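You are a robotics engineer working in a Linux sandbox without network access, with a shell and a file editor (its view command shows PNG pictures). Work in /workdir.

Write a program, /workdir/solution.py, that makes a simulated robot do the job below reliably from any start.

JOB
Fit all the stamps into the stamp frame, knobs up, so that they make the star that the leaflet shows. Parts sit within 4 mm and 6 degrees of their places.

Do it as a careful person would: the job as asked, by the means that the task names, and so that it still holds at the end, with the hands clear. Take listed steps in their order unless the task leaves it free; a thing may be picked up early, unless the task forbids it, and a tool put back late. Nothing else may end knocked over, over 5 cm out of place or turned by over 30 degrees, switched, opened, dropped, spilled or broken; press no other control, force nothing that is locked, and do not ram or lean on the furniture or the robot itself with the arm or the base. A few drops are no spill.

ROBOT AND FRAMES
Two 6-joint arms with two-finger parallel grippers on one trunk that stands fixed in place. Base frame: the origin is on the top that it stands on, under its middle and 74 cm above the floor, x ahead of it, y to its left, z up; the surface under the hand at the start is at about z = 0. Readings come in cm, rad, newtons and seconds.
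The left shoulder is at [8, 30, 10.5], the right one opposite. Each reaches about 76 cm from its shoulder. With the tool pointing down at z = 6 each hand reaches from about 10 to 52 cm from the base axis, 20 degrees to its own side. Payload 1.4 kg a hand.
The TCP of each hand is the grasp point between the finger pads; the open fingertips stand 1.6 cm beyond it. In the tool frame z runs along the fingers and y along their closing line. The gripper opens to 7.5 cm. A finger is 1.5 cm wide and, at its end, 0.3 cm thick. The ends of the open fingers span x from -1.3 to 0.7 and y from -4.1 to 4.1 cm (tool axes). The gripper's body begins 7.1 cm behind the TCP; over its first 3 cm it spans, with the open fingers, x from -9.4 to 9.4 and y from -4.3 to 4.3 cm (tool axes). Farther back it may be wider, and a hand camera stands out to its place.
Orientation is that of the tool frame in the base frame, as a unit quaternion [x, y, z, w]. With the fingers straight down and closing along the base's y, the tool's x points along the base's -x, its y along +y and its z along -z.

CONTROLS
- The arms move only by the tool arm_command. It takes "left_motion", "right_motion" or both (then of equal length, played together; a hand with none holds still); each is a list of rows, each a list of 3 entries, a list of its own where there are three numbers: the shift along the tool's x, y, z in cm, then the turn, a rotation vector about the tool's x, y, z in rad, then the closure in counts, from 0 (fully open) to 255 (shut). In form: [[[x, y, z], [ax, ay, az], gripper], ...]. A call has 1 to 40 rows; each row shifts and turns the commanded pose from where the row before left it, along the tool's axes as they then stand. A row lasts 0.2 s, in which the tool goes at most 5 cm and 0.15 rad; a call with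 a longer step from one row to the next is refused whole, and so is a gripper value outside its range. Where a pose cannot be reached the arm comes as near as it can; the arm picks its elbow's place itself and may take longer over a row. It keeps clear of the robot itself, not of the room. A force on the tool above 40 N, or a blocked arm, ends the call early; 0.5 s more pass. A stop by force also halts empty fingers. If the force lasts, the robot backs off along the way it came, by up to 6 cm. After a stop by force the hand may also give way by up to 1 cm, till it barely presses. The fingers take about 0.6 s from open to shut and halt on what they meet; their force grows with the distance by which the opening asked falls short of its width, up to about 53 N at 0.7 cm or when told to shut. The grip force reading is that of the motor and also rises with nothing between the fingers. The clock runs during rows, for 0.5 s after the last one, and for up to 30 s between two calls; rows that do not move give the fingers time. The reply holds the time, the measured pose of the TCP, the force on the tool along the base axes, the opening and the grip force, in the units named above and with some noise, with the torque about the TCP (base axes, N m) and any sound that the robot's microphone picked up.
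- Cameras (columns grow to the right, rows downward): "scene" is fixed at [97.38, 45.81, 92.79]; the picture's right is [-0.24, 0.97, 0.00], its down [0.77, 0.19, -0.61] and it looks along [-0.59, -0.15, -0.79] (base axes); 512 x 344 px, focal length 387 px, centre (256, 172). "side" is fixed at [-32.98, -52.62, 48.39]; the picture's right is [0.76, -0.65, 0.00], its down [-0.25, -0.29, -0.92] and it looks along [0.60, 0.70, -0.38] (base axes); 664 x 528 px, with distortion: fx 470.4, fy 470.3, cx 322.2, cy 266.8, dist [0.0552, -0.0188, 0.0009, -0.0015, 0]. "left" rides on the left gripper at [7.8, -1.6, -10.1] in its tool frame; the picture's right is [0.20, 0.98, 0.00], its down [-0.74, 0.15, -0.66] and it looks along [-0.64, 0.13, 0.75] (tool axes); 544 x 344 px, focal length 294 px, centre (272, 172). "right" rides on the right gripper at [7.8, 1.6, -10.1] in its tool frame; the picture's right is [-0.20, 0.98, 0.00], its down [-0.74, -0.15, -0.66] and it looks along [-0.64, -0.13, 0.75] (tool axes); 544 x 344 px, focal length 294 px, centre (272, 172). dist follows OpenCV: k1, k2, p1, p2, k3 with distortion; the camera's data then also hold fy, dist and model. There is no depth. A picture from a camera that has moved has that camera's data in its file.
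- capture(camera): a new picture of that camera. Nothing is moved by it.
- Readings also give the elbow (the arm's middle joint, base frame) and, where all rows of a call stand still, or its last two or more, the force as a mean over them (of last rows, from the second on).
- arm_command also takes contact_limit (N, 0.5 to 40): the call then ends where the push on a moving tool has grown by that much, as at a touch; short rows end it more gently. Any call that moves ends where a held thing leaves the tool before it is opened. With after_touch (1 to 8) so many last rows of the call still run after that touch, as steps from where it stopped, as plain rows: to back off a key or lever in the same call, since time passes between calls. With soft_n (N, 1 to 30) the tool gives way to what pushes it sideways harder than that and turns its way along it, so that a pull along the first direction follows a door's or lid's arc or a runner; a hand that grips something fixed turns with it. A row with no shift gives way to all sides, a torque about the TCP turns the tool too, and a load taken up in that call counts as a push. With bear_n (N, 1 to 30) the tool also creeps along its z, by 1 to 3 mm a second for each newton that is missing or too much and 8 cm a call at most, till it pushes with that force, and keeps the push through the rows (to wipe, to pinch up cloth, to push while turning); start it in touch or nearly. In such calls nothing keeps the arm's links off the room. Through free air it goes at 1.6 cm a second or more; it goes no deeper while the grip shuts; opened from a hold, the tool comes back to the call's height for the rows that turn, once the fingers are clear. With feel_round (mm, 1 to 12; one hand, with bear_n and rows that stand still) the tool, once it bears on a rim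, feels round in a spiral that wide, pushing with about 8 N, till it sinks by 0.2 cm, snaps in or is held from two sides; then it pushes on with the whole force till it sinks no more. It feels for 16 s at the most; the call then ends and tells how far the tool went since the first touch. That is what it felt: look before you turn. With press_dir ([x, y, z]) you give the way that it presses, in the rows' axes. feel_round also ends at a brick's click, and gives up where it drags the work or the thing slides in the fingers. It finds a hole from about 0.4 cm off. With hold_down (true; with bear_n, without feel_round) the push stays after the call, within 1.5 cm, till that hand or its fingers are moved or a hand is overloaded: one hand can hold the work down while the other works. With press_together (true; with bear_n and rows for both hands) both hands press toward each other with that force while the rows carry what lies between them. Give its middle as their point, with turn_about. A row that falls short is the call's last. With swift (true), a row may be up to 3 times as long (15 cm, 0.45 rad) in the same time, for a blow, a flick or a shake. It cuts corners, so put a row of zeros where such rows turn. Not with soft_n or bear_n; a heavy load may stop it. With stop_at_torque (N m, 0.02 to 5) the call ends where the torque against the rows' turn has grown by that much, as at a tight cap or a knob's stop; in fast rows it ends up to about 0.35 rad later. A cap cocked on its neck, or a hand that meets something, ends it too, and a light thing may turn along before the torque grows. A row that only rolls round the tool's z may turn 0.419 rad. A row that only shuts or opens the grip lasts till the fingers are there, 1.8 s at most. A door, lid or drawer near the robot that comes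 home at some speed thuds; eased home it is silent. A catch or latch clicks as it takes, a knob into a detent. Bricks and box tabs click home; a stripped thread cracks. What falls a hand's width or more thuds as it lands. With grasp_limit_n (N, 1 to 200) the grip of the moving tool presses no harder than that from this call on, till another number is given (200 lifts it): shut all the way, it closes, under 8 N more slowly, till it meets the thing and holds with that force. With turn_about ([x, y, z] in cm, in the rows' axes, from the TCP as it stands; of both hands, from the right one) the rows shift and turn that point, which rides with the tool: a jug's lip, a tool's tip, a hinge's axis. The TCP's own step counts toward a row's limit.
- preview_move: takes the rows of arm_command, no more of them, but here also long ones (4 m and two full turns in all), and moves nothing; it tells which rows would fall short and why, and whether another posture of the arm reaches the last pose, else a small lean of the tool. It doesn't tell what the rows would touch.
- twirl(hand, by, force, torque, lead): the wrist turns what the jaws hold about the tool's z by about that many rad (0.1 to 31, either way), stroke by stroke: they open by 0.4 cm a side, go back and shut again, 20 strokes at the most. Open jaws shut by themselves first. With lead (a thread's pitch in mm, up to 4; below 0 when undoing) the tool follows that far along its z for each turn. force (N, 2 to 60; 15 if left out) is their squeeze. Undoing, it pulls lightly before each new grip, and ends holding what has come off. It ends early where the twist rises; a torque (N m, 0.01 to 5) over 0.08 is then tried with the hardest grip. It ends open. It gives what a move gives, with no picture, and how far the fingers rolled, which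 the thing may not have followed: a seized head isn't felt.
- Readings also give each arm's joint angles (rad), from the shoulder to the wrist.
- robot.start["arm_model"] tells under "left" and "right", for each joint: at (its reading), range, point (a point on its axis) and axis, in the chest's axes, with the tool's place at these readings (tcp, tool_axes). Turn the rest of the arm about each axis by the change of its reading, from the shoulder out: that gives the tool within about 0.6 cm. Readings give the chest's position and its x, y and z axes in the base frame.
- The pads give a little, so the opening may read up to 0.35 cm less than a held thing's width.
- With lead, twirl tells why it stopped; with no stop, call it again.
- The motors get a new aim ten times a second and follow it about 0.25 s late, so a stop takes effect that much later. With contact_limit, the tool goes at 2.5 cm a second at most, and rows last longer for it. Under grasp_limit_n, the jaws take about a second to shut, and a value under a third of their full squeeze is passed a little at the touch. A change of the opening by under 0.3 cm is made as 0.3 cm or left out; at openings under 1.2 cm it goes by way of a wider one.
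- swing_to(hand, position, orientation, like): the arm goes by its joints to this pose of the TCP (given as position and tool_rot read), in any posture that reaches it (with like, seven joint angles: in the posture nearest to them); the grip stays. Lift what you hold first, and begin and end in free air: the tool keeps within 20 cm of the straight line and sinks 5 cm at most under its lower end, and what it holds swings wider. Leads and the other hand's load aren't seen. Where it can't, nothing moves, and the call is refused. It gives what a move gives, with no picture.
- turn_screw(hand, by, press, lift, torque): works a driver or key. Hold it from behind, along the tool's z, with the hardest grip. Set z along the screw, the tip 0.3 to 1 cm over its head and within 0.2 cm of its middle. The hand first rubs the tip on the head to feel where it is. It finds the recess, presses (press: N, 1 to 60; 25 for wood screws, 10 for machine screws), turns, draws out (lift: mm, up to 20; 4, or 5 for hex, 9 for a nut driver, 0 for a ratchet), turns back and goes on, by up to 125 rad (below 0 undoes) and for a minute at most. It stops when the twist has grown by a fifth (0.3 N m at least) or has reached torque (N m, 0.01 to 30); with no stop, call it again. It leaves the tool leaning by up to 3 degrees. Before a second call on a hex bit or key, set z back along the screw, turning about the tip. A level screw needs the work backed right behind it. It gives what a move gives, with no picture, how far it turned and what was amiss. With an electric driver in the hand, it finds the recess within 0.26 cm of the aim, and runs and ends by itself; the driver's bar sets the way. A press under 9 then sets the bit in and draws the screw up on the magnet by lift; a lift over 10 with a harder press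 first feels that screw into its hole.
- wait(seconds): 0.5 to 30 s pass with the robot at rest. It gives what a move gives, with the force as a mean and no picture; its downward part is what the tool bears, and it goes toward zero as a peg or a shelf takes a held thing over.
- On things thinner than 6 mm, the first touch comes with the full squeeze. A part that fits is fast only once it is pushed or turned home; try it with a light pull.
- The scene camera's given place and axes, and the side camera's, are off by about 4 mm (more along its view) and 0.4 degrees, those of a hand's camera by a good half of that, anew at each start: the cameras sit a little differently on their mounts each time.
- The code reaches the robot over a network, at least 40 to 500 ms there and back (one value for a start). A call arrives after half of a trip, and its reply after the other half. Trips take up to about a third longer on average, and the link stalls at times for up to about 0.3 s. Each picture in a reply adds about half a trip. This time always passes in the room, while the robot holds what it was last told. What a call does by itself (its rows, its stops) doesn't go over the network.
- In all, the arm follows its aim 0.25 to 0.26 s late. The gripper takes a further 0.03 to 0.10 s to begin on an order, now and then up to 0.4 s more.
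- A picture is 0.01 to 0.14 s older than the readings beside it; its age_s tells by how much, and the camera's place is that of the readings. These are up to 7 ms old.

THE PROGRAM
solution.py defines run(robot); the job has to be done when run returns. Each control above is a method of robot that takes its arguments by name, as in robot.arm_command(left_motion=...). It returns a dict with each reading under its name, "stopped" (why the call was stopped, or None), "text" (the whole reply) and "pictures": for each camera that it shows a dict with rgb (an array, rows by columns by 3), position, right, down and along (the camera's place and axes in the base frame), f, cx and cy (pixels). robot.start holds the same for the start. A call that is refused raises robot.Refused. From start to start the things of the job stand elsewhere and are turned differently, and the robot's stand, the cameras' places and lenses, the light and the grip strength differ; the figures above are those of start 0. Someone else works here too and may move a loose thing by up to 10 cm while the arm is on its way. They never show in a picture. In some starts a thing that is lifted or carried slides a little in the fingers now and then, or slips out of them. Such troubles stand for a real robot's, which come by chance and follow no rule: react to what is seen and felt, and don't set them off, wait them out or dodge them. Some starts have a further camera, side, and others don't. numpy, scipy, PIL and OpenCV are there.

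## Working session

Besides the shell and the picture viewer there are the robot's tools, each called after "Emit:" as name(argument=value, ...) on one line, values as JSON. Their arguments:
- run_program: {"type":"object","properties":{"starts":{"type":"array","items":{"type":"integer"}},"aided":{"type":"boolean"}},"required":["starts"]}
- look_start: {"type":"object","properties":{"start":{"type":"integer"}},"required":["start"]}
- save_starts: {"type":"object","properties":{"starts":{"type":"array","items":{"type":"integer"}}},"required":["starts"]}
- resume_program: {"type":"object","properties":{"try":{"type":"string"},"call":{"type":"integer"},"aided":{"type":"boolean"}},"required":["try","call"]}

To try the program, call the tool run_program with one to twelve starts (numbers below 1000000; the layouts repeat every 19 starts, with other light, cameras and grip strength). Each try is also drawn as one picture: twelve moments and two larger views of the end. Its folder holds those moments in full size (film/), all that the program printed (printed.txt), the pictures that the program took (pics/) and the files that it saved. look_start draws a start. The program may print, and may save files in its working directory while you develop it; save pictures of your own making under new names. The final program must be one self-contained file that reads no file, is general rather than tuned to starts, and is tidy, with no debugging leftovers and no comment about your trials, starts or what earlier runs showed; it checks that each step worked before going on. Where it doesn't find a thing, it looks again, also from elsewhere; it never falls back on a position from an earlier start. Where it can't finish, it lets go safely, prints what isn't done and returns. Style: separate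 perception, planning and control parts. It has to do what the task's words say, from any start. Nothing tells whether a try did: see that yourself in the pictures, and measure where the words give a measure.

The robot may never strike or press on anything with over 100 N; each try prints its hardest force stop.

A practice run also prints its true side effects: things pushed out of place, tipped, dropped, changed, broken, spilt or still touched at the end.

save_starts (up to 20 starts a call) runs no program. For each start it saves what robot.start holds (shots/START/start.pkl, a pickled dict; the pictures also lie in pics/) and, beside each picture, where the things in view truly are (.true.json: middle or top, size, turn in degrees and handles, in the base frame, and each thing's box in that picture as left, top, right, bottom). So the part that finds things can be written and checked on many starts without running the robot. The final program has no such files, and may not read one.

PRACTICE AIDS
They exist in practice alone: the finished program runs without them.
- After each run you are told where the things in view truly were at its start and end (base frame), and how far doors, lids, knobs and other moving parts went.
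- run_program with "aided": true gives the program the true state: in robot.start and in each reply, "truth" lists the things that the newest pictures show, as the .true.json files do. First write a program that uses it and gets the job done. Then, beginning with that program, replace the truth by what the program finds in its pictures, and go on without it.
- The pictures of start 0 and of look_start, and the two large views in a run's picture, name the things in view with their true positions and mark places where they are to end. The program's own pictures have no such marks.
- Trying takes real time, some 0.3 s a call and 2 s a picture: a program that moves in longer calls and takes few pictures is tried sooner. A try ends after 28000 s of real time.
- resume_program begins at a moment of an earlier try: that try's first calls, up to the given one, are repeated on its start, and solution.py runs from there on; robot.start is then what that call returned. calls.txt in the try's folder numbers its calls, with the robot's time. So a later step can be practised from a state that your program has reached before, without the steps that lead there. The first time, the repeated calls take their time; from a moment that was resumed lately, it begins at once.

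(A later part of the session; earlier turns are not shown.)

```bash
cd /workdir; sed -n 1,300p src/e_world.py
```

```text
# ======================================================================================
# Perception: where the arms and the things truly are
# ======================================================================================

JOINTS = [0, 1, 3, 4, 5, 6]       # the readings that stand for a joint
# Deviations of a pose: x, y, z, and turns about x, y, z.
LEVEL = np.array([1.0, 1.0, 0.02, 0.002, 0.002, 0.15])         # lies flat, roughly there
ASKEW = np.array([1.0, 1.0, 0.7, 0.2, 0.2, 0.15])              # may rest on something
NUDGED = np.array([0.7, 0.7, 0, 0, 0, 0.08])
BRUSHED = np.array([0.03, 0.03, 0, 0, 0, 0.006])               # by a stamp that is put in beside it
GRIPPED = np.array([0.1, 0.1, 0.08, 0.01, 0.01, 0.025])
SLIPPED = np.array([0.15, 0.15, 0.45, 0.04, 0.04, 0.1])
RELEASED = np.array([0.12, 0.12, 0.015, 0.002, 0.002, 0.03])
SURE_VOTE, SURE_LEAD = 2.0, 0.25
MOST_PIVOT = np.radians(8)
FALL_REACH = 16.0                 # a stamp that falls comes to rest so near to where it was missed
WORKPLACE = 57.0                  # it reaches so far to either side of the leaflet's middle
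FIT_ERROR = {"frame": (0.025, 0.0015), "leaflet": (0.6, 0.03), "fingers": (0.04, 0.02)}


class Filter:
    """A Kalman filter over nodes, each of which owns a block of the state."""

    def __init__(self):
        self.covariance, self.nodes = np.zeros((0, 0)), []

    def add(self, node, deviation):
        size = len(self.covariance)
        node.block = slice(size, size + len(deviation))
        self.covariance = np.pad(self.covariance, (0, len(deviation)))
        self.nodes.append(node)
        self.loosen(node, deviation)

    def loosen(self, node, deviation, keep=1.0):
        """Adds doubt about a node; with keep under 1, what was known of it fades."""
        keep = np.broadcast_to(keep, len(deviation))
        self.covariance[node.block] *= keep[:, None]
        self.covariance[:, node.block] *= keep
        self.covariance[node.block, node.block] += np.diag(np.square(deviation))

    def spread(self, rates):
        return rates @ self.covariance @ rates.T

    def update(self, rates, information, pull, error):
        cross = self.covariance @ rates.T
        gain = cross @ np.linalg.inv(np.eye(6) + information @ (rates @ cross + error))
        self.covariance -= gain @ information @ cross.T
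        self.covariance = (self.covariance + self.covariance.T) / 2
        change = gain @ pull
        for node in self.nodes:
            node.correct(change[node.block])


@dataclass(eq=False)
class Body:
    """A rigid thing whose pose is estimated relative to what carries it (None: the table)."""
    shape: Shape
    parent: object
    pose: np.ndarray
    block: slice = None
    sightings: int = 0
    last_seen: int = -1           # the number of the last picture that it was fitted in
    missed: bool = False          # the last good look at its place did not show it
    doubted: bool = False         # it could not be fetched, so it may be something else
    taken: np.ndarray = None      # its pose in the hand when a hand last took it
    lost_at: np.ndarray = None    # where it fell out of a hand, until it is surely found again

    def correct(self, change):
        self.pose = self.pose @ from_twist(change)

    @property
    def pivoted(self):
        """Whether it has tipped in the fingers since it was taken."""
        return slope_of(inverse(self.taken) @ self.pose) > MOST_PIVOT

    def placed(self):
        return self.pose if self.parent is None else self.parent.placed() @ self.pose

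    def whereabouts(self):
        return self.lost_at if self.missed and self.lost_at is not None else self.placed()[:3, 3]

    def rates(self, size):
        """The body's twist in the base frame for a change of each element of the state."""
        rates = np.zeros((6, size)) if self.parent is None else self.parent.rates(size)
        rates[:, self.block] += adjoint(self.placed())
        return rates

    def solids(self, growth=0.0):
        return move_solids(self.placed(), self.shape.solids, growth)


def nearly_flat(stamp, lying):
    """Whether a stamp at this pose on its support is too low all round to rest on another thing."""
    heights = plate_corners(stamp.shape, lying)[:, 2] - (FRAME_FLOOR if stamp.parent else 0)
    return heights.max() < 0.85 and slope_of(lying) < 0.11


class ArmModel:
    """Maps an arm's joint readings to where its tool truly is."""
    OFFSET, PLAY, SAG, STAND = slice(0, 6), slice(6, 12), slice(12, 18), slice(18, 24)
    PLAY_DEVIATION = np.array([0.003, 0.0015, 0.002, 0.0025, 0.0025, 0.0025])
    DEVIATION = np.r_[0.015, 0.015, 0.02, 0.045, 0.045, 0.045, PLAY_DEVIATION,
                      0, 0.008, 0.015, 0.01, 0.01, 0, 1.0, 0.3, 0.7, 0.008, 0.012, 0]

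    def __init__(self, side, start, estimator):
        build, tool = start["arm_model"][side], read_pose(start, side)
        self.side, self.filter, self.block = side, estimator, None
        self.base = np.r_[build["point"][0][:2], 0]
        self.limits = np.array(build["range"])[JOINTS].T
        self.error, self.parked = np.zeros(24), False
        self.joints, self.opening = joints_of(self.base, tool), start[side + "_grip_width"]
        self.mount = inverse(tool) @ camera_pose(start["pictures"][side])
        self.camera, self.fingers = Body(None, self, self.mount), Body(None, self, pose())
        estimator.add(self, self.DEVIATION)
        estimator.add(self.camera, [0.22] * 3 + [0.005] * 3)
        estimator.add(self.fingers, [0.06] * 3 + [0.002] * 3)

    def correct(self, change):
        self.error += change

    def moved_to(self, tool):
        """Takes in a new reading. The play in a joint is drawn anew as that joint moves."""
        joints = joints_of(self.base, tool)
        keep, moved = np.ones(24), np.abs(joints - self.joints)
        keep[self.PLAY] = 0.3 + 0.7 * np.exp(-moved / 0.06)
        self.joints, self.error = joints, self.error * keep
        drift = 0.02 * min(1, moved.max())
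        self.filter.loosen(self, self.DEVIATION * np.sqrt(1 - keep ** 2 + drift ** 2), keep)

    def stand(self):
        return pose(self.base) @ from_twist(self.error[self.STAND]) @ pose(-self.base)

    def levers(self, q):
        tool, points, axes = chain(self.base, q)
        return (np.cross(apply(tool, WRIST + 3.6 * Z) - points, -Z) * axes).sum(-1) / 30

    def deflection(self, q):
        return self.error[self.OFFSET] + self.error[self.PLAY] + self.error[self.SAG] * self.levers(q)

    def links(self, q):
        """As chain, but as the arm truly stands at these readings."""
        tool, points, axes = chain(self.base, q + self.deflection(q))
        stand = self.stand()
        return stand @ tool, apply(stand, points), axes

    def placed(self):
        return self.links(self.joints)[0]

    def readings_for(self, tool):
        q = joints_of(self.base, inverse(self.stand()) @ tool)
        return q - self.deflection(q - self.deflection(q))

    def rates(self, size):
        _, points, axes = self.links(self.joints)
        turns = np.vstack([np.cross(points, axes).T, axes.T])
        rates = np.zeros((6, size))
        rates[:, self.block] = np.hstack([turns, turns, turns * self.levers(self.joints),
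                                          adjoint(pose(self.base))])
        return rates

    def solids(self, q=None, growth=0.0):
        """Boxes around the arm's links and its hand, as it stands or at other readings."""
        tool, points, axes = self.links(self.joints if q is None else q)
        solids = [move_solids(tool, box((-9.4, 9.4), (-5.5, 5.5), (-20, -6))),
                  move_solids(tool, box((-5, 1), (-5, 5), (-6, 1.6)))]
        for a, b in zip(points[1:4], points[2:5]):
            along = unit(b - a)
            link = pose(a, np.array([np.cross(axes[1], along), axes[1], along]).T)
            solids.append(move_solids(link, box((-5, 5), (-4.5, 4.5), (-4, norm(b - a) + 4))))
        return np.array(solids) + [0, 0, 0, growth]


class World:
    """All that the pictures have shown so far."""

    def __init__(self, start):
        self.filter = Filter()
        self.arms = {side: ArmModel(side, start, self.filter) for side in ("left", "right")}
        self.frame, self.leaflet, self.stamps = None, None, []
        self.pictures = 0
        self.daring = 0.0         # 0 to 1: how much of the margins round things is given up
        self.red_on_right = 0.0   # votes read off the leaflet's view from above
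        self.frame_lead = np.zeros(4)     # of the frame's pose over those a rim's width away
        self.fixtures = np.array([prism(circle(6.8), 0, 14), prism(circle(4), 14, 120)] +
                                 [prism(circle(4.5) + arm.base[:2], 0, 14)
                                  for arm in self.arms.values()])

    def things(self):
        return [body for body in (self.frame, self.leaflet, *self.stamps) if body]

    def solids(self, but=None):
        """The room that the robot's fixed parts and the things at known places take."""
        return np.vstack([self.fixtures] + [body.solids() for body in self.things()
                                            if body is not but and not body.missed])

    def held_by(self, arm):
        return next((stamp for stamp in self.stamps if stamp.parent is arm), None)

    def in_workplace(self, points):
        return np.abs(points[..., 1] - self.leaflet.placed()[1, 3]) < WORKPLACE if self.leaflet else True

    def lacking(self):
        """The shapes of which not all are known to be somewhere."""
        found = [body.shape for body in self.things() if body.sightings > 1 and not body.missed
                 and not body.doubted and self.in_workplace(body.placed()[:3, 3])]
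        return [shape for shape in (LEAFLET, FRAME, *STAMPS.values())
                if found.count(shape) < (4 if shape.is_stamp and shape.name != "yellow" else 1)
                or shape is FRAME and self.frame_lead.min() < SURE_LEAD
                or shape is LEAFLET and abs(self.red_on_right) < SURE_VOTE]

    def doubts(self):
        """Points near which another look is called for, each with how near."""
        lacking = self.lacking()
        doubts = [(body.whereabouts(), 8 if body.missed or body is self.frame else 4)
                  for body in self.things()
                  if body.shape in lacking and (body.missed or body.sightings < 2 or body is self.frame)]
        if self.leaflet and LEAFLET in lacking:
            doubts.append((apply(self.leaflet.placed(), np.array([[-3, -PLAN_MIDDLE[0], 0]]))[0], 4))
        return doubts

    def may_be_covered(self, body):
        """Whether a fallen stamp that is not found yet may lie on the body."""
        return any(norm(stamp.lost_at - body.placed()[:3, 3]) < FALL_REACH + body.shape.radius
                   for stamp in self.stamps if stamp is not body and stamp.lost_at is not None)

    def ground(self, points):
        """The height of the table or the frame's floor under these points."""
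        offsets = np.abs(apply(inverse(self.frame.placed()), points)[..., :2]).max(-1)
        return FRAME_FLOOR * (offsets < FRAME_OUTER / 2)

    def support(self, placed):
        """What a stamp at this pose lies on: the frame, or None for the table."""
        return self.frame if self.ground(placed[None, :3, 3])[0] else None

    def take_up(self, stamp, arm):
        grip = inverse(stamp.placed()) @ arm.placed()
        unsure = 1 if tumbled(stamp.placed()) else 3 * abs(grip[2, 1])
        self.rehome(stamp, arm, GRIPPED + unsure * SLIPPED, arm.placed() @ inverse(squared(grip)))
        stamp.taken, stamp.doubted = stamp.pose, False

    def put_down(self, stamp):
        """Lays a held stamp flat on what is under it."""
        parent = self.support(stamp.placed())
        under, height = (parent.placed(), FRAME_FLOOR) if parent else (pose(), 0)
        placed = inverse(under) @ stamp.placed()
        self.rehome(stamp, parent, RELEASED + slope_of(placed) * NUDGED,
                    under @ level_pose(*placed[:2, 3], yaw_of(placed), height))

    def level_out(self, stamp):
        """A stamp that is seen nearly flat on the table or the frame's floor lies quite flat."""
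        flat = level_pose(*stamp.pose[:2, 3], yaw_of(stamp.pose), FRAME_FLOOR if stamp.parent else 0)
        twist, rates = to_twist(inverse(stamp.pose) @ flat), np.eye(len(self.filter.covariance))[stamp.block]
        if nearly_flat(stamp, stamp.pose) and self.filter.spread(rates)[2, 2] > 0.03 ** 2:
            information = np.diag([0, 0, *LEVEL[2:5] ** -2, 0])
            self.filter.update(rates, information, information @ twist, 0)

    def lose(self, stamp):
        self.put_down(stamp)
        stamp.missed, stamp.sightings, stamp.lost_at = True, 0, stamp.placed()[:3, 3]

    def rehome(self, body, parent, deviation, placed=None):
        """Hands a body over to another carrier and forgets how exactly it was known."""
        placed = body.placed() if placed is None else placed
        body.parent, body.pose = parent, placed if parent is None else inverse(parent.placed()) @ placed
        self.filter.loosen(body, deviation, keep=0.0)
        if body is self.frame:
            self.frame_lead[:] = 0

    def observe(self, arm, shot):
        self.pictures += 1
        arm.moved_to(camera_pose(shot) @ inverse(arm.mount))
        if held := self.held_by(arm):
            self.filter.loosen(held, GRIPPED / 5)
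            for body in (self.frame, *self.stamps):
                reach = held.shape.radius + body.shape.radius
                if body is not held and held.placed()[2, 3] < FRAME_FLOOR + PLATE \
                        and norm(body.placed()[:3, 3] - held.placed()[:3, 3]) < reach:
                    self.filter.loosen(body, BRUSHED)
        look = Look(self, arm, Picture(shot))
        look.find_fingers()
        aim = apply(arm.camera.placed(), np.array([20 * Z]))[0]
        unmatched = [body for body in sorted(self.things(), key=lambda b: look.rank(b, aim))
                     if not look.follow(body, patient=False)]
        for body in unmatched:
            look.follow(body, patient=True)
        for shape in self.lacking():
            look.discover(shape)
        for stamp in self.stamps:
            if stamp.missed and (stamp.taken is not None or self.daring) and stamp.shape in self.lacking() \
                    or stamp is not held and look.poorly_fitted(stamp):
                look.find_fallen(stamp)
            if stamp in look.fits and stamp is not held:
                self.level_out(stamp)
        if self.leaflet and self.leaflet.last_seen == self.pictures:
            self.red_on_right += look.read_plan()
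        return look


class Look:
    """Brings the world up to date with one picture."""
```

```bash
cd /workdir; sed -n 301,600p src/e_world.py
```

```text
    def __init__(self, world, arm, picture):
        self.world, self.arm, self.picture, self.filter = world, arm, picture, world.filter
        self.fits = {}

    @staticmethod
    def rank(body, aim):
        return norm(body.placed()[:3, 3] - aim) + {FRAME: -12, LEAFLET: 99}.get(body.shape, 0)

    def blockers(self, subject):
        """The solids that may hide part of a body, in the camera's frame."""
        world, eye = self.world, self.arm.camera.placed()[:3, 3]
        growth = 0.25 if subject.shape is FRAME else -0.04
        way = subject.placed()[:3, 3] - eye
        solids = [world.fixtures] + [arm.solids() for arm in world.arms.values() if arm is not self.arm]
        for body in world.things():
            offset = body.placed()[:3, 3] - eye
            aside = norm(offset - way * np.clip(offset @ way / (way @ way), 0, 1))
            if body is not subject and not body.missed \
                    and aside < body.shape.radius + subject.shape.radius + 3:
                solids.append(body.solids(0.15 if body.parent is self.arm else growth))
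        return move_solids(inverse(self.arm.camera.placed()), np.vstack(solids))

    def relative_rates(self, body):
        """How the state moves the body, in its own frame, as the camera sees it."""
        size = len(self.filter.covariance)
        own = np.zeros((6, size)) if body.block is None else body.rates(size)
        return adjoint(inverse(body.placed())) @ (own - self.arm.camera.rates(size))

    def fit_error(self, body):
        """The covariance of what a fit gets wrong; a stamp's size tells its distance poorly."""
        error = np.diag(np.repeat(FIT_ERROR.get(body.shape.name, (0.03, 0.012)), 3) ** 2)
        if body.shape.is_stamp:
            eye = (inverse(body.placed()) @ self.arm.camera.placed())[:3, 3]
            error[:3, :3] += np.outer(eye, eye) * (0.06 / body.shape.radius) ** 2
        return error

    def fit(self, body, slack=0 * LEVEL):
        covariance = self.filter.spread(self.relative_rates(body)) + np.diag(slack ** 2)
        covariance += np.diag(np.repeat(FIT_ERROR.get(body.shape.name, (0.04, 0.008)), 3) ** 2)
        return fit_shape(self.picture, body.shape, inverse(self.arm.camera.placed()) @ body.placed(),
                         covariance, self.blockers(body))

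    def realign(self, frame, fit):
        """The frame's edges run side by side, so its fit may be a rim's width off: weighs that."""
        world = self.world
        for _ in range(3):
            here = frame.pose @ from_twist(fit.twist)
            here = level_pose(*here[:2, 3], yaw_of(here))
            rivals = [Body(FRAME, None, here @ pose((FRAME_OUTER - FRAME_INNER) / 2 * way))
                      for way in (X, -X, Y, -Y)]
            fits = [self.fit(rival, NUDGED / 4) or fit for rival in rivals]
            leads = [0.12 if norm((rival.pose @ from_twist(f.twist) - here)[:2, 3]) < 0.4
                     else fit.matched - f.matched for rival, f in zip(rivals, fits)]
            world.frame_lead += min(1, fit.seen / 0.35) * np.array(leads)
            best = world.frame_lead.argmin()
            if world.frame_lead[best] > -0.04:
                break
            world.rehome(frame, None, LEVEL / 3, rivals[best].pose)
            fit = self.fit(frame) or fits[best]
        return fit

    def accept(self, body, fit):
        if body.shape is FRAME and self.world.frame_lead.min() < SURE_LEAD:
            fit = self.realign(body, fit)
        distrust = 1 + 20 * max(0, 0.8 - fit.matched) + 2 * (body.sightings == 0)
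        self.filter.update(self.relative_rates(body), fit.information, fit.pull,
                           distrust ** 2 * self.fit_error(body))
        body.sightings, body.last_seen, body.missed = body.sightings + 1, self.world.pictures, False
        if body.sightings > 1:
            body.lost_at = None
        self.fits[body] = fit

    def find_fingers(self):
        """Finds where the fingers are from the camera, then leaves their pixels out."""
        fingers = self.arm.fingers
        fingers.shape = fingers_shape(self.arm.opening)
        if self.arm.opening > 2 and fingers.sightings < 6:
            covariance = self.filter.spread(self.relative_rates(fingers)) + np.eye(6) * 1e-5
            fit = fit_shape(self.picture, fingers.shape, inverse(self.arm.camera.pose) @ fingers.pose,
                            covariance, np.zeros((0, 12, 4)))
            if fit and fit.matched > 0.7:
                self.accept(fingers, fit)
        to_camera = inverse(self.arm.camera.pose) @ fingers.pose
        self.picture.cover([apply(to_camera, hull) for hull in hand_hulls(self.arm.opening)])
        if held := self.world.held_by(self.arm):
            knob = np.vstack([at_height(circle(0.3), z) for z in (PLATE - 0.3, KNOB_TOP + 0.5)])
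            self.picture.cover([apply(inverse(self.arm.camera.pose) @ held.pose, knob)], 1)

    def distance(self, body):
        return norm(body.placed()[:3, 3] - self.arm.camera.placed()[:3, 3])

    def follow(self, body, patient):
        """Fits a known body; False if that needs patience: shifted poses, or a body that is gone."""
        points = apply(inverse(self.arm.camera.placed()) @ body.placed(), body.shape.edges[:, 0])
        fit = self.distance(body) < 65 and self.picture.shows(points).mean() > 0.06 and self.fit(body)
        if not fit:
            return True
        if fit.seen < (0.25 if body.shape.is_stamp else 0.12 if fit.doubt > 2.5 else 0.04):
            return body.shape is not FRAME
        if body.missed and body.shape.is_stamp and not (fit.identifies(body.shape) and fit.matched > 0.65):
            return True
        if fit.convincing and (fit.matched > 0.8 or self.distance(body) > 30):
            self.accept(body, fit)
            return True
        if patient:
            plain = fit.seen > (0.4 if body.shape.is_stamp else 0.2) and not self.world.may_be_covered(body)
            if plain and self.find_shifted(body, fit):
                return True
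            if fit.convincing:
                self.accept(body, fit)
            elif plain and self.distance(body) < 45 and fit.matched < 0.4 + 0.15 * (fit.colour < 0.15):
                body.missed = not isinstance(body.parent, ArmModel)
        return patient

    def find_shifted(self, body, fit):
        """Looks for a poorly fitting body ever farther from its place; True if it fits better there."""
        slacks = [SLIPPED if body.parent is self.arm else NUDGED / 3]
        if not fit.convincing:
            slacks += [NUDGED, ASKEW] if body.shape.is_stamp else [NUDGED]
        for slack in slacks:
            wider = self.fit(body, slack)
            if wider and slack is ASKEW and body.parent is not self.arm \
                    and (wider.matched < 0.78 or nearly_flat(body, body.pose @ from_twist(wider.twist))):
                continue
            if wider and wider.convincing and wider.matched > max(0.7, fit.matched + 0.15):
                self.filter.loosen(body, slack)
                if body.shape is FRAME and slack is NUDGED:
                    self.world.frame_lead[:] = 0
                self.accept(body, wider)
                return True
        if body.shape is FRAME and fit.matched < 0.7 and not body.missed:
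            body.missed = True
            self.discover(FRAME, fit.matched + 0.2)
            body.missed = False
        return body in self.fits

    def search_spots(self, shape):
        """Where on the table such a thing could be, going by colour."""
        camera = self.arm.camera.placed()
        x = np.arange(44, 62, 1.0) if shape is LEAFLET else np.arange(-4, 72, 0.8)
        spots = stack(x[:, None], camera[1, 3] + np.arange(-50, 50, x[1] - x[0]), 0).reshape(-1, 3)
        spots = spots[norm(spots - camera[:3, 3]) < 55]
        colour, patch = next(iter(shape.patches.items()))
        if shape is not LEAFLET:
            patch = at_height(circle(0.42 * shape.radius, 8), PLATE)
        probes = apply(inverse(camera) @ pose(spots), patch)
        likely = self.picture.share(colour, probes) > (0.45 if shape.is_stamp else 0.2)
        if colour == "white":
            likely &= self.picture.texture[self.picture.cells(probes)].mean(-1) > 0.05
        spots = spots[likely]
        if shape.is_stamp and len(spots):
            known = self.world.solids()
            spots = spots[distance_to(known, spots + Z) > 0.8]
            spots = spots[in_sight(camera[:3, 3], spots + PLATE * Z, known)]
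        return spots if shape.is_stamp else spots[::2]

    def discover(self, shape, least=0.0):
        """Searches the picture for things of a shape that stand on the table and aren't known yet."""
        if not shape.is_stamp and not self.has_room(shape, None):
            return
        finds = []
        for guess in likely_poses(self.picture, self.arm.camera.placed(), shape, self.search_spots(shape),
                                  level_stances(shape), 6 if shape.is_stamp else 3):
            fit = self.fit(Body(shape, None, guess), LEVEL)
            if fit and fit.identifies(shape) and fit.matched > least \
                    and fit.seen > (0.6 if shape.is_stamp else 0.25):
                finds.append((fit.matched, guess @ from_twist(fit.twist)))
        for _, found in sorted(finds, key=lambda find: -find[0]):
            eye = self.arm.camera.placed()[:3, 3]
            spot = eye + (found[:3, 3] - eye) * eye[2] / (eye[2] - found[2, 3])
            body = Body(shape, None, level_pose(*spot[:2], yaw_of(found)))
            fit = self.fit(body, LEVEL) if self.has_room(shape, body.pose) else None
            if fit and fit.convincing:
                self.accept(self.enrol(body), fit)

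    def poorly_fitted(self, stamp):
        """Whether a stamp is taken to lie askew, though its fit leaves room for a better one."""
        fit = self.fits.get(stamp)
        return fit and slope_of(stamp.pose) > 0.15 and (fit.matched < 0.8 or fit.knob < 0.6)

    def fallen_spots(self, stamp):
        """Bunches of spots on which a missed stamp could lie, round where its colour shows."""
        world, shape, camera = self.world, stamp.shape, self.arm.camera.placed()
        eye, steps = camera[:3, 3], np.arange(-FALL_REACH, FALL_REACH, 0.7)
        spots = stamp.whereabouts() * [1, 1, 0] + stack(steps[:, None], steps, 3).reshape(-1, 3)
        spots = spots[norm(spots - eye) < 36]
        probes = spots[:, None] + circle(0.3 * shape.radius, 8) @ camera[:3, :2].T
        drawings = move_solids(world.leaflet.placed() @ pose(on_leaflet([[0, 1.7]])[0]), LEAFLET.solids)
        alike = np.vstack([world.fixtures, drawings] + [other.solids(0.3) for other in world.stamps
                                                        if other.shape is shape and not other.missed])
        explained = ~in_sight(eye, (1.4 * probes - 0.4 * eye).reshape(-1, 3), alike).reshape(probes.shape[:2])
        local = apply(inverse(camera), probes)
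        colour = self.picture.colours[shape.name][self.picture.cells(local)] * self.picture.shows(local)
        if shape.name == "white":
            colour *= self.picture.texture[self.picture.cells(local)] > 0.05
        shares = (colour * ~explained).mean(1)
        grid = np.linspace(-1, 1, 7) * (1 + 0.3 * shape.radius)
        grid = stack(grid[:, None], grid, 0).reshape(-1, 3)
        for _ in range(3):
            if shares.max(initial=0) < 0.3:
                return
            near = norm(spots - spots[shares.argmax()]) < 1.3 * shape.radius
            middle = np.average(spots[near], 0, shares[near] ** 2)
            grounds = FRAME_FLOOR + np.array([0, PLATE, KNOB_TOP]) if world.ground(middle[None]) else [0]
            yield np.vstack([eye + (middle - eye) * (eye[2] - z - 1.6) / (eye[2] - middle[2]) - 1.6 * Z + grid
                             for z in grounds])
            shares[near] = 0

    def find_fallen(self, stamp):
        """Searches round a stamp's last place for it, however it may lie; a better fit replaces a poor one."""
        world, shape, finds = self.world, stamp.shape, []
        least = self.fits[stamp].merit(stamp.pose) + 0.08 if stamp in self.fits else 0
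        missed, stamp.missed = stamp.missed, True
        for spots in self.fallen_spots(stamp):
            for guess in likely_poses(self.picture, self.arm.camera.placed(), shape, spots,
                                      fallen_stances(shape), 24, bunched=True):
                body = Body(shape, None, guess)
                for slack in (ASKEW / 1.5, ASKEW / 2):
                    if fit := self.fit(body, slack):
                        body.pose = body.pose @ from_twist(fit.twist)
                fit = fit and fit.matched > 0.6 and self.could_lie(shape, body.pose) and self.fit(body, ASKEW / 6)
                if fit and fit.identifies(shape) and fit.matched > 0.72 and fit.knob > 0.45 and fit.seen > 0.5:
                    finds.append((fit.merit(body.pose), fit, body.pose))
        stamp.missed = missed
        merit, fit, found = max(finds, key=lambda find: find[0], default=(0, None, None))
        if merit > least:
            world.rehome(stamp, world.support(found), ASKEW, found)
            stamp.sightings = 0
            self.accept(stamp, fit)

    def could_lie(self, shape, placed):
        """Whether a stamp at this pose rests on something, and is not sunk into it."""
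        points = apply(placed, shape.edges[:, 0])
        lowest = (points[:, 2] - self.world.ground(points)).min()
        return lowest > -0.7 and min(lowest, distance_to(self.world.solids(), points).min()) < 1 \
            and self.has_room(shape, placed)

    def has_room(self, shape, placed):
        """Whether such a thing can be there, beside all that is known."""
        if not shape.is_stamp:
            return all(body.missed or body.shape is not shape for body in self.world.things())
        core = apply(placed, at_height(np.vstack([0.5 * shape.outline, [0, 0]]), 1.0))
        return distance_to(self.world.solids(), core).min() > 0

    def enrol(self, body):
        """Enters a newly found body, in the place of a missed one of its shape if there is one."""
        world = self.world
        missed = [known for known in world.things() if known.shape is body.shape and known.missed]
        if missed:
            known = min(missed, key=lambda b: norm(b.placed()[:3, 3] - body.pose[:3, 3]))
            placed = min(body.pose @ body.shape.like_turns,
                         key=lambda T: abs(yaw_of(inverse(known.placed()) @ T)))
            world.rehome(known, None, LEVEL, placed)
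            return known
        self.filter.add(body, LEVEL)
        if body.shape.is_stamp:
            world.stamps.append(body)
        else:
            setattr(world, body.shape.name, body)
        return body

    def read_plan(self):
        """Votes on whether the leaflet's view from above has red on the right of white."""
        placed = inverse(self.arm.camera.placed()) @ self.world.leaflet.placed()
        vote = 0.0
        for place in star_places():
            if place.colour in ("red", "teal"):
                spot = place.nominal[:2, 3] + circle(1.1, 6)
                points = apply(placed, on_leaflet(PLAN_MIDDLE + spot * PLAN_SIDE / FRAME_OUTER))
                redder = self.picture.share("red", points) - self.picture.share("teal", points)
                vote += redder if place.colour == "red" else -redder
        return vote
```

```bash
cd /workdir; cat src/f_paths.py
```

```text
# ======================================================================================
# Planning: free paths
# ======================================================================================

TRAVEL_HEIGHT = 11.2              # of the TCP: a held stamp passes over all knobs
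NEAR_KNOB = 3.2                   # the distance from a grip at which the last look is taken
LOW_MARGIN, TALL_MARGIN, ARM_MARGIN = 0.35, 1.5, 3.0
JOINT_MARGIN, LEAST_BEND = 0.04, 0.15
STANCE_SCALE = np.array([35, 1, 1, 12, 20, 20])      # cm of hand travel for each unit of a stance
RAILING = box((71, 90), (-200, 200), (-10, 60))
# What stands on the next workplace to the right, with y counted from the leaflet's middle.
NEIGHBOURS = np.array([box((18, 40), (-200, -59), (0, 12)), box((24, 35), (-200, -62), (0, 22)),
                       move_solids(pose([51, -76, 0]), LEAFLET.solids[0])])


def hand_balls(arm, opening):
    """Balls (x, y, z, radius) in the tool frame that cover the hand and its camera."""
    balls = list(itertools.product((-7.5, -4.4, -1.2), (-3.3, 0, 3.3), [-9.0], [2.0]))
    balls += [(WRIST[0, 0], 0, -12.5, 3.4), (*arm.mount[:3, 3], 1.9)]
    balls += [(*arm.mount[:3, 3] * [share, share, 1.15], 1.5) for share in (0.35, 0.7)]
    for z in (1.1, 0.3, -0.6, -1.6, -2.8, -4.2, -5.8):
        back, front, thickness = (np.interp(-z, -FINGER[:, 0], size) for size in FINGER.T[1:])
        radius = max(0.45, 0.6 * thickness)
        balls += [(*arm.fingers.pose[:3, 3] + [x, sign * (opening + thickness) / 2, z], radius)
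                  for x in np.linspace(back + radius, front - radius, 3) for sign in (1, -1)]
    return np.array(balls)


def stance_of(arm, tool):
    """The wrist's azimuth and radius, the TCP's height, and the tool's roll, pitch and lean."""
    wrist = apply(tool, WRIST)[0] - arm.base
    azimuth = np.arctan2(wrist[1], wrist[0])
    turns = Rotation.from_matrix(about(Z, -azimuth) @ tool[:3, :3] @ DOWN).as_euler("ZYX")
    return np.r_[azimuth, norm(wrist[:2]), tool[2, 3], turns]


def tool_at(arm, stance):
    azimuth, radius, height, roll, pitch, lean = np.moveaxis(stance, -1, 0)
    rotation = about(Z, azimuth + roll) @ about(Y, pitch) @ about(X, lean) @ DOWN
    position = arm.base + stack(radius * np.cos(azimuth), radius * np.sin(azimuth), 0)
    position = position - rotation @ WRIST[0]
    position[..., 2] = height
    return pose(position, rotation)


def detours(start, goal, count=200):
    """Lists of stances from start to goal: the direct one, then ever longer ones with two corners."""
    random = np.random.default_rng(0)
    shares = np.sort(random.choice([0, 0.5, 1], (count, 2, 3)), 1)[..., [0, 1, 1, 2, 2, 2]]
    corners = start + shares * (goal - start)
    corners[..., 0] += random.choice([0, 0, 0, -0.4, 0.4], (count, 1))
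    corners[..., 1] = np.minimum(corners[..., 1], random.uniform(15, 50, (count, 1)))
    corners[::2, :, 4] = np.minimum(corners[::2, :, 4], random.uniform(-0.2, 0.1, (count // 2, 1)))
    ways = [np.array([start, *pair, goal]) for pair in corners]
    return [[start, goal]] + sorted(ways, key=lambda way: norm(np.diff(way, axis=0) * STANCE_SCALE).sum())


def raised(tool, height):
    """The tool lifted by a height: straight up, or backing off as well if it lies very flat."""
    backing = np.maximum(0, norm(tool[..., :2, 2]) - 0.6)[..., None] * tool[..., :3, 2] * [1, 1, 0]
    return pose(np.asarray(height)[..., None] * (Z - 1.6 * backing)) @ tool


def hovering(tool):
    return raised(tool, np.maximum(0, TRAVEL_HEIGHT - tool[..., 2, 3]))


def above(tool):
    """The tool at travel height, or higher if it works on top of other stamps."""
    return raised(tool, max(5.2, TRAVEL_HEIGHT - tool[2, 3]))


def lead_in(placed, grip):
    """Where the tool's last approach begins: over the knob, or back along the fingers."""
    return placed @ (grip @ pose(-NEAR_KNOB * Z) if tumbled(placed) else raised(grip, NEAR_KNOB))


def viewing(tool, farther=0.0):
    """A pose above the tool's, more upright and drawn back, that shows the spot where it would be."""
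    out = tool[:3, 2] * [1, 1, 0]
    if out @ tool[:3, 0] > 0:
        return above(tool)
    upright = about(unit(np.cross(Z, out)), 0.4 * np.arcsin(min(1, norm(out))))
    position = tool[:3, 3] - 15 * out + farther * unit(tool[:3, 0] * [1, 1, 0])
    return pose(np.r_[position[:2], above(tool)[2, 3]], upright @ tool[:3, :3])


def straight(start, goal, count=8):
    return start @ from_twist(np.linspace(0, 1, count)[:, None] * to_twist(inverse(start) @ goal))


def joint_room(arm, q):
    """How far the joints are from their limits and the elbow from being stretched."""
    room = np.minimum(q - arm.limits[0], arm.limits[1] - q).min(-1)
    return np.minimum(room, q[..., 2] - ELBOW_BEND - LEAST_BEND)


class Space:
    """What one arm has to keep clear of."""

    def __init__(self, world, arm, opening, others, ignoring=()):
        self.arm, self.hand = arm, hand_balls(arm, opening)
        self.low = [body for body in (world.frame, *world.stamps)
                    if body and not body.missed and body.parent is not arm and body not in ignoring]
        self.load = np.vstack([np.zeros((0, 3))] + [apply(stamp.pose, stamp.shape.edges[::4, 0])
                                                    for stamp in world.stamps if stamp.parent is arm])
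        if world.leaflet:
            middle = world.leaflet.placed()[1, 3]
            leaflet = world.leaflet.solids()
        else:
            middle = 34.0
            leaflet = np.vstack([move_solids(pose([48, y, 0]), LEAFLET.solids) for y in (-40, 0, 40)])
        self.own_base = prism(circle(4.2) + arm.base[:2], 0, 14)[None]
        fixtures = [solid for solid in world.fixtures if distance_to(solid[None], arm.base + Z) > 0]
        neighbours = move_solids(pose(middle * Y), NEIGHBOURS, -2.5 * world.daring)
        self.tall = np.vstack([leaflet, neighbours, [RAILING], fixtures, *others])
        self.tall_margin, self.low_margin = TALL_MARGIN - world.daring, LOW_MARGIN * (1 - world.daring)
        self.frame = world.frame

    def clearance(self, tools):
        """For each pose of the tool, the room left beyond the margins; negative if there is none."""
        q = self.arm.readings_for(tools)
        _, points, axes = self.arm.links(q)
        hand, radii = apply(tools, self.hand[:, :3]), self.hand[:, 3]
        links = np.linspace(points[:, 1:4], points[:, 2:5], 5, axis=1).reshape(len(q), -1, 3)
        motor = points[:, 4:5] + 7 * axes[:, 4:5]
        tall = np.hstack([distance_to(self.tall, hand) - radii,
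                          distance_to(self.tall, apply(tools, self.load)),
                          distance_to(self.tall, links) - 4.2, distance_to(self.tall, motor) - 3.4])
        upper_arm = np.linspace(points[:, 1], points[:, 2], 7, axis=1)
        own = np.minimum(distance_to(self.own_base, hand),
                         norm(hand[:, :, None] - upper_arm[:, None]).min(-1) - 4.2)
        gaps = np.minimum(hand[..., 2], own - 0.6)
        for body in self.low:
            near = norm(hand - body.placed()[:3, 3]) < body.shape.radius + 7
            if near.any():
                bulk = move_solids(body.placed(), body.shape.bulk)
                gaps[near] = np.minimum(gaps[near], distance_to(bulk, hand[near]))
        return np.minimum.reduce([tall.min(1) - self.tall_margin, (gaps - radii).min(1) - self.low_margin,
                                  50 * (joint_room(self.arm, q) - JOINT_MARGIN)])

    def headroom(self, tools):
        """For each pose of the tool, how far a carried stamp stays over all knobs."""
        load = apply(tools, self.load)
        over_frame = bool(self.frame) and norm(load - self.frame.placed()[:3, 3]) < FRAME.radius + 2
        return (load[..., 2] - FRAME_FLOOR * over_frame).min(1, initial=99) - KNOB_TOP - PAD - LOW_MARGIN

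    def lets_down(self, tool, spare=0.0):
        """Whether the tool can come down from travel height to this pose."""
        return self.clearance(straight(hovering(tool), tool, 6)).min() > spare

    def lets_take(self, shape, placed, grip, spare=0.0):
        """Whether the tool can come down to a grip on a stamp that lies so."""
        if not tumbled(placed):
            return self.lets_down(placed @ grip, spare)
        lead = lead_in(placed, grip)
        tools = np.vstack([straight(hovering(lead), lead, 5), straight(lead, placed @ grip, 4)])
        own = distance_to(move_solids(placed, shape.bulk), apply(tools, self.hand[:, :3])) - self.hand[:, 3]
        return own.min() - self.low_margin > spare and self.clearance(tools).min() > spare

    def route(self, goal):
        """Legs of poses from where the tool is to a goal at travel height; None if there is none.

        A hand that begins too close to something may leave, if it gets no closer on the way."""
        start = hovering(self.arm.placed())
        for stances in detours(stance_of(self.arm, start), stance_of(self.arm, goal)):
            legs = [tool_at(self.arm, np.linspace(a, b, 2 + int(norm((b - a) * STANCE_SCALE) / 1.5)))
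                    for a, b in zip(stances, stances[1:])]
            tools = np.concatenate([start[None], *legs])
            room = np.minimum(self.clearance(tools), self.headroom(tools))
            free = np.maximum.accumulate(room > 0)
            if free[-1] and room[free].min() > 0 and room.min() > min(room[0], 0) - 0.3:
                return [straight(self.arm.placed(), start), *legs]
        return None


def parking_poses(world, arm):
    """Poses, best first, in which an arm is raised and turned out of the other's way."""
    stances = [(np.sign(arm.base[1]) * np.radians(azimuth), 22, 28, 0, -0.8, 0) for azimuth in (70, 40, 10)]
    tools = tool_at(arm, np.array(stances))
    return tools[Space(world, arm, 0, []).clearance(tools) > 0]


# ======================================================================================
# Planning: where to look
# ======================================================================================

class Search:
    """Chooses views that show most of the table that hasn't been searched yet."""
    RINGS = (18, 13, 0.0), (28, 14, 0.05), (37, 15, 0.1), (42, 14, 0.35)     # radius, height, tilt

    def __init__(self, world):
        self.world, self.random = world, np.random.default_rng(world.pictures)
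        self.spots = stack(np.arange(2, 70, 3.5)[:, None], np.arange(-90, 91, 3.5), 1.5).reshape(-1, 3)
        self.unseen = np.ones(len(self.spots))

    def shown(self, camera, solids):
        """Which spots a hand's camera at this pose shows well, past the fingers and these solids."""
        x, y, z = apply(inverse(camera), self.spots).T
        shown = (z > 5) & (np.abs(x) < 0.8 * z) & (np.abs(y) < 0.48 * z) & (norm(stack(x, y, z)) < 42)
        shown &= (np.abs(x) > 0.3 * z) | (y < 0.02 * z)
        shown[shown] = in_sight(camera[:3, 3], self.spots[shown], solids)
        return shown

    def screens(self, arm):
        world = self.world
        return np.vstack([world.fixtures, *([world.leaflet.solids()] if world.leaflet else []),
                          *(other.solids() for other in world.arms.values() if other is not arm)])

    def note(self, arm):
        self.unseen[self.shown(arm.camera.placed(), self.screens(arm))] *= 0.2

    def hopes(self):
        hopes = np.ones(len(self.spots))
        for point, spread in self.world.doubts():
            hopes += 1500 / spread ** 2 * np.exp(-(norm(self.spots - point) / spread) ** 2 / 2)
        return hopes * self.unseen * self.world.in_workplace(self.spots)

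    def views(self, active):
        """Arms and poses of their tools, the most rewarding first."""
        hopes, views = self.hopes(), []
        for arm in self.world.arms.values():
            stances = np.array([(azimuth, radius, height, 0, -tilt, 0) for radius, height, tilt in self.RINGS
                                for azimuth in np.arange(-1.6, 1.7, 0.2)])
            stances[:, [0, 1, 3]] += self.random.uniform(-1, 1, (len(stances), 3)) * [0.1, 2, 0.4]
            effort = 5 + 8 * (arm is not active) + norm(
                (stances - stance_of(arm, arm.placed())) * [3, 0.08, 0, 1.5, 1.5, 0])
            tools, screens = tool_at(arm, stances), self.screens(arm)
            views += [(hopes[self.shown(tool @ arm.mount, screens)].sum() / cost, arm, tool)
                      for tool, cost in zip(tools, effort)]
        return [view[1:] for view in sorted(views, key=lambda view: -view[0])]
```

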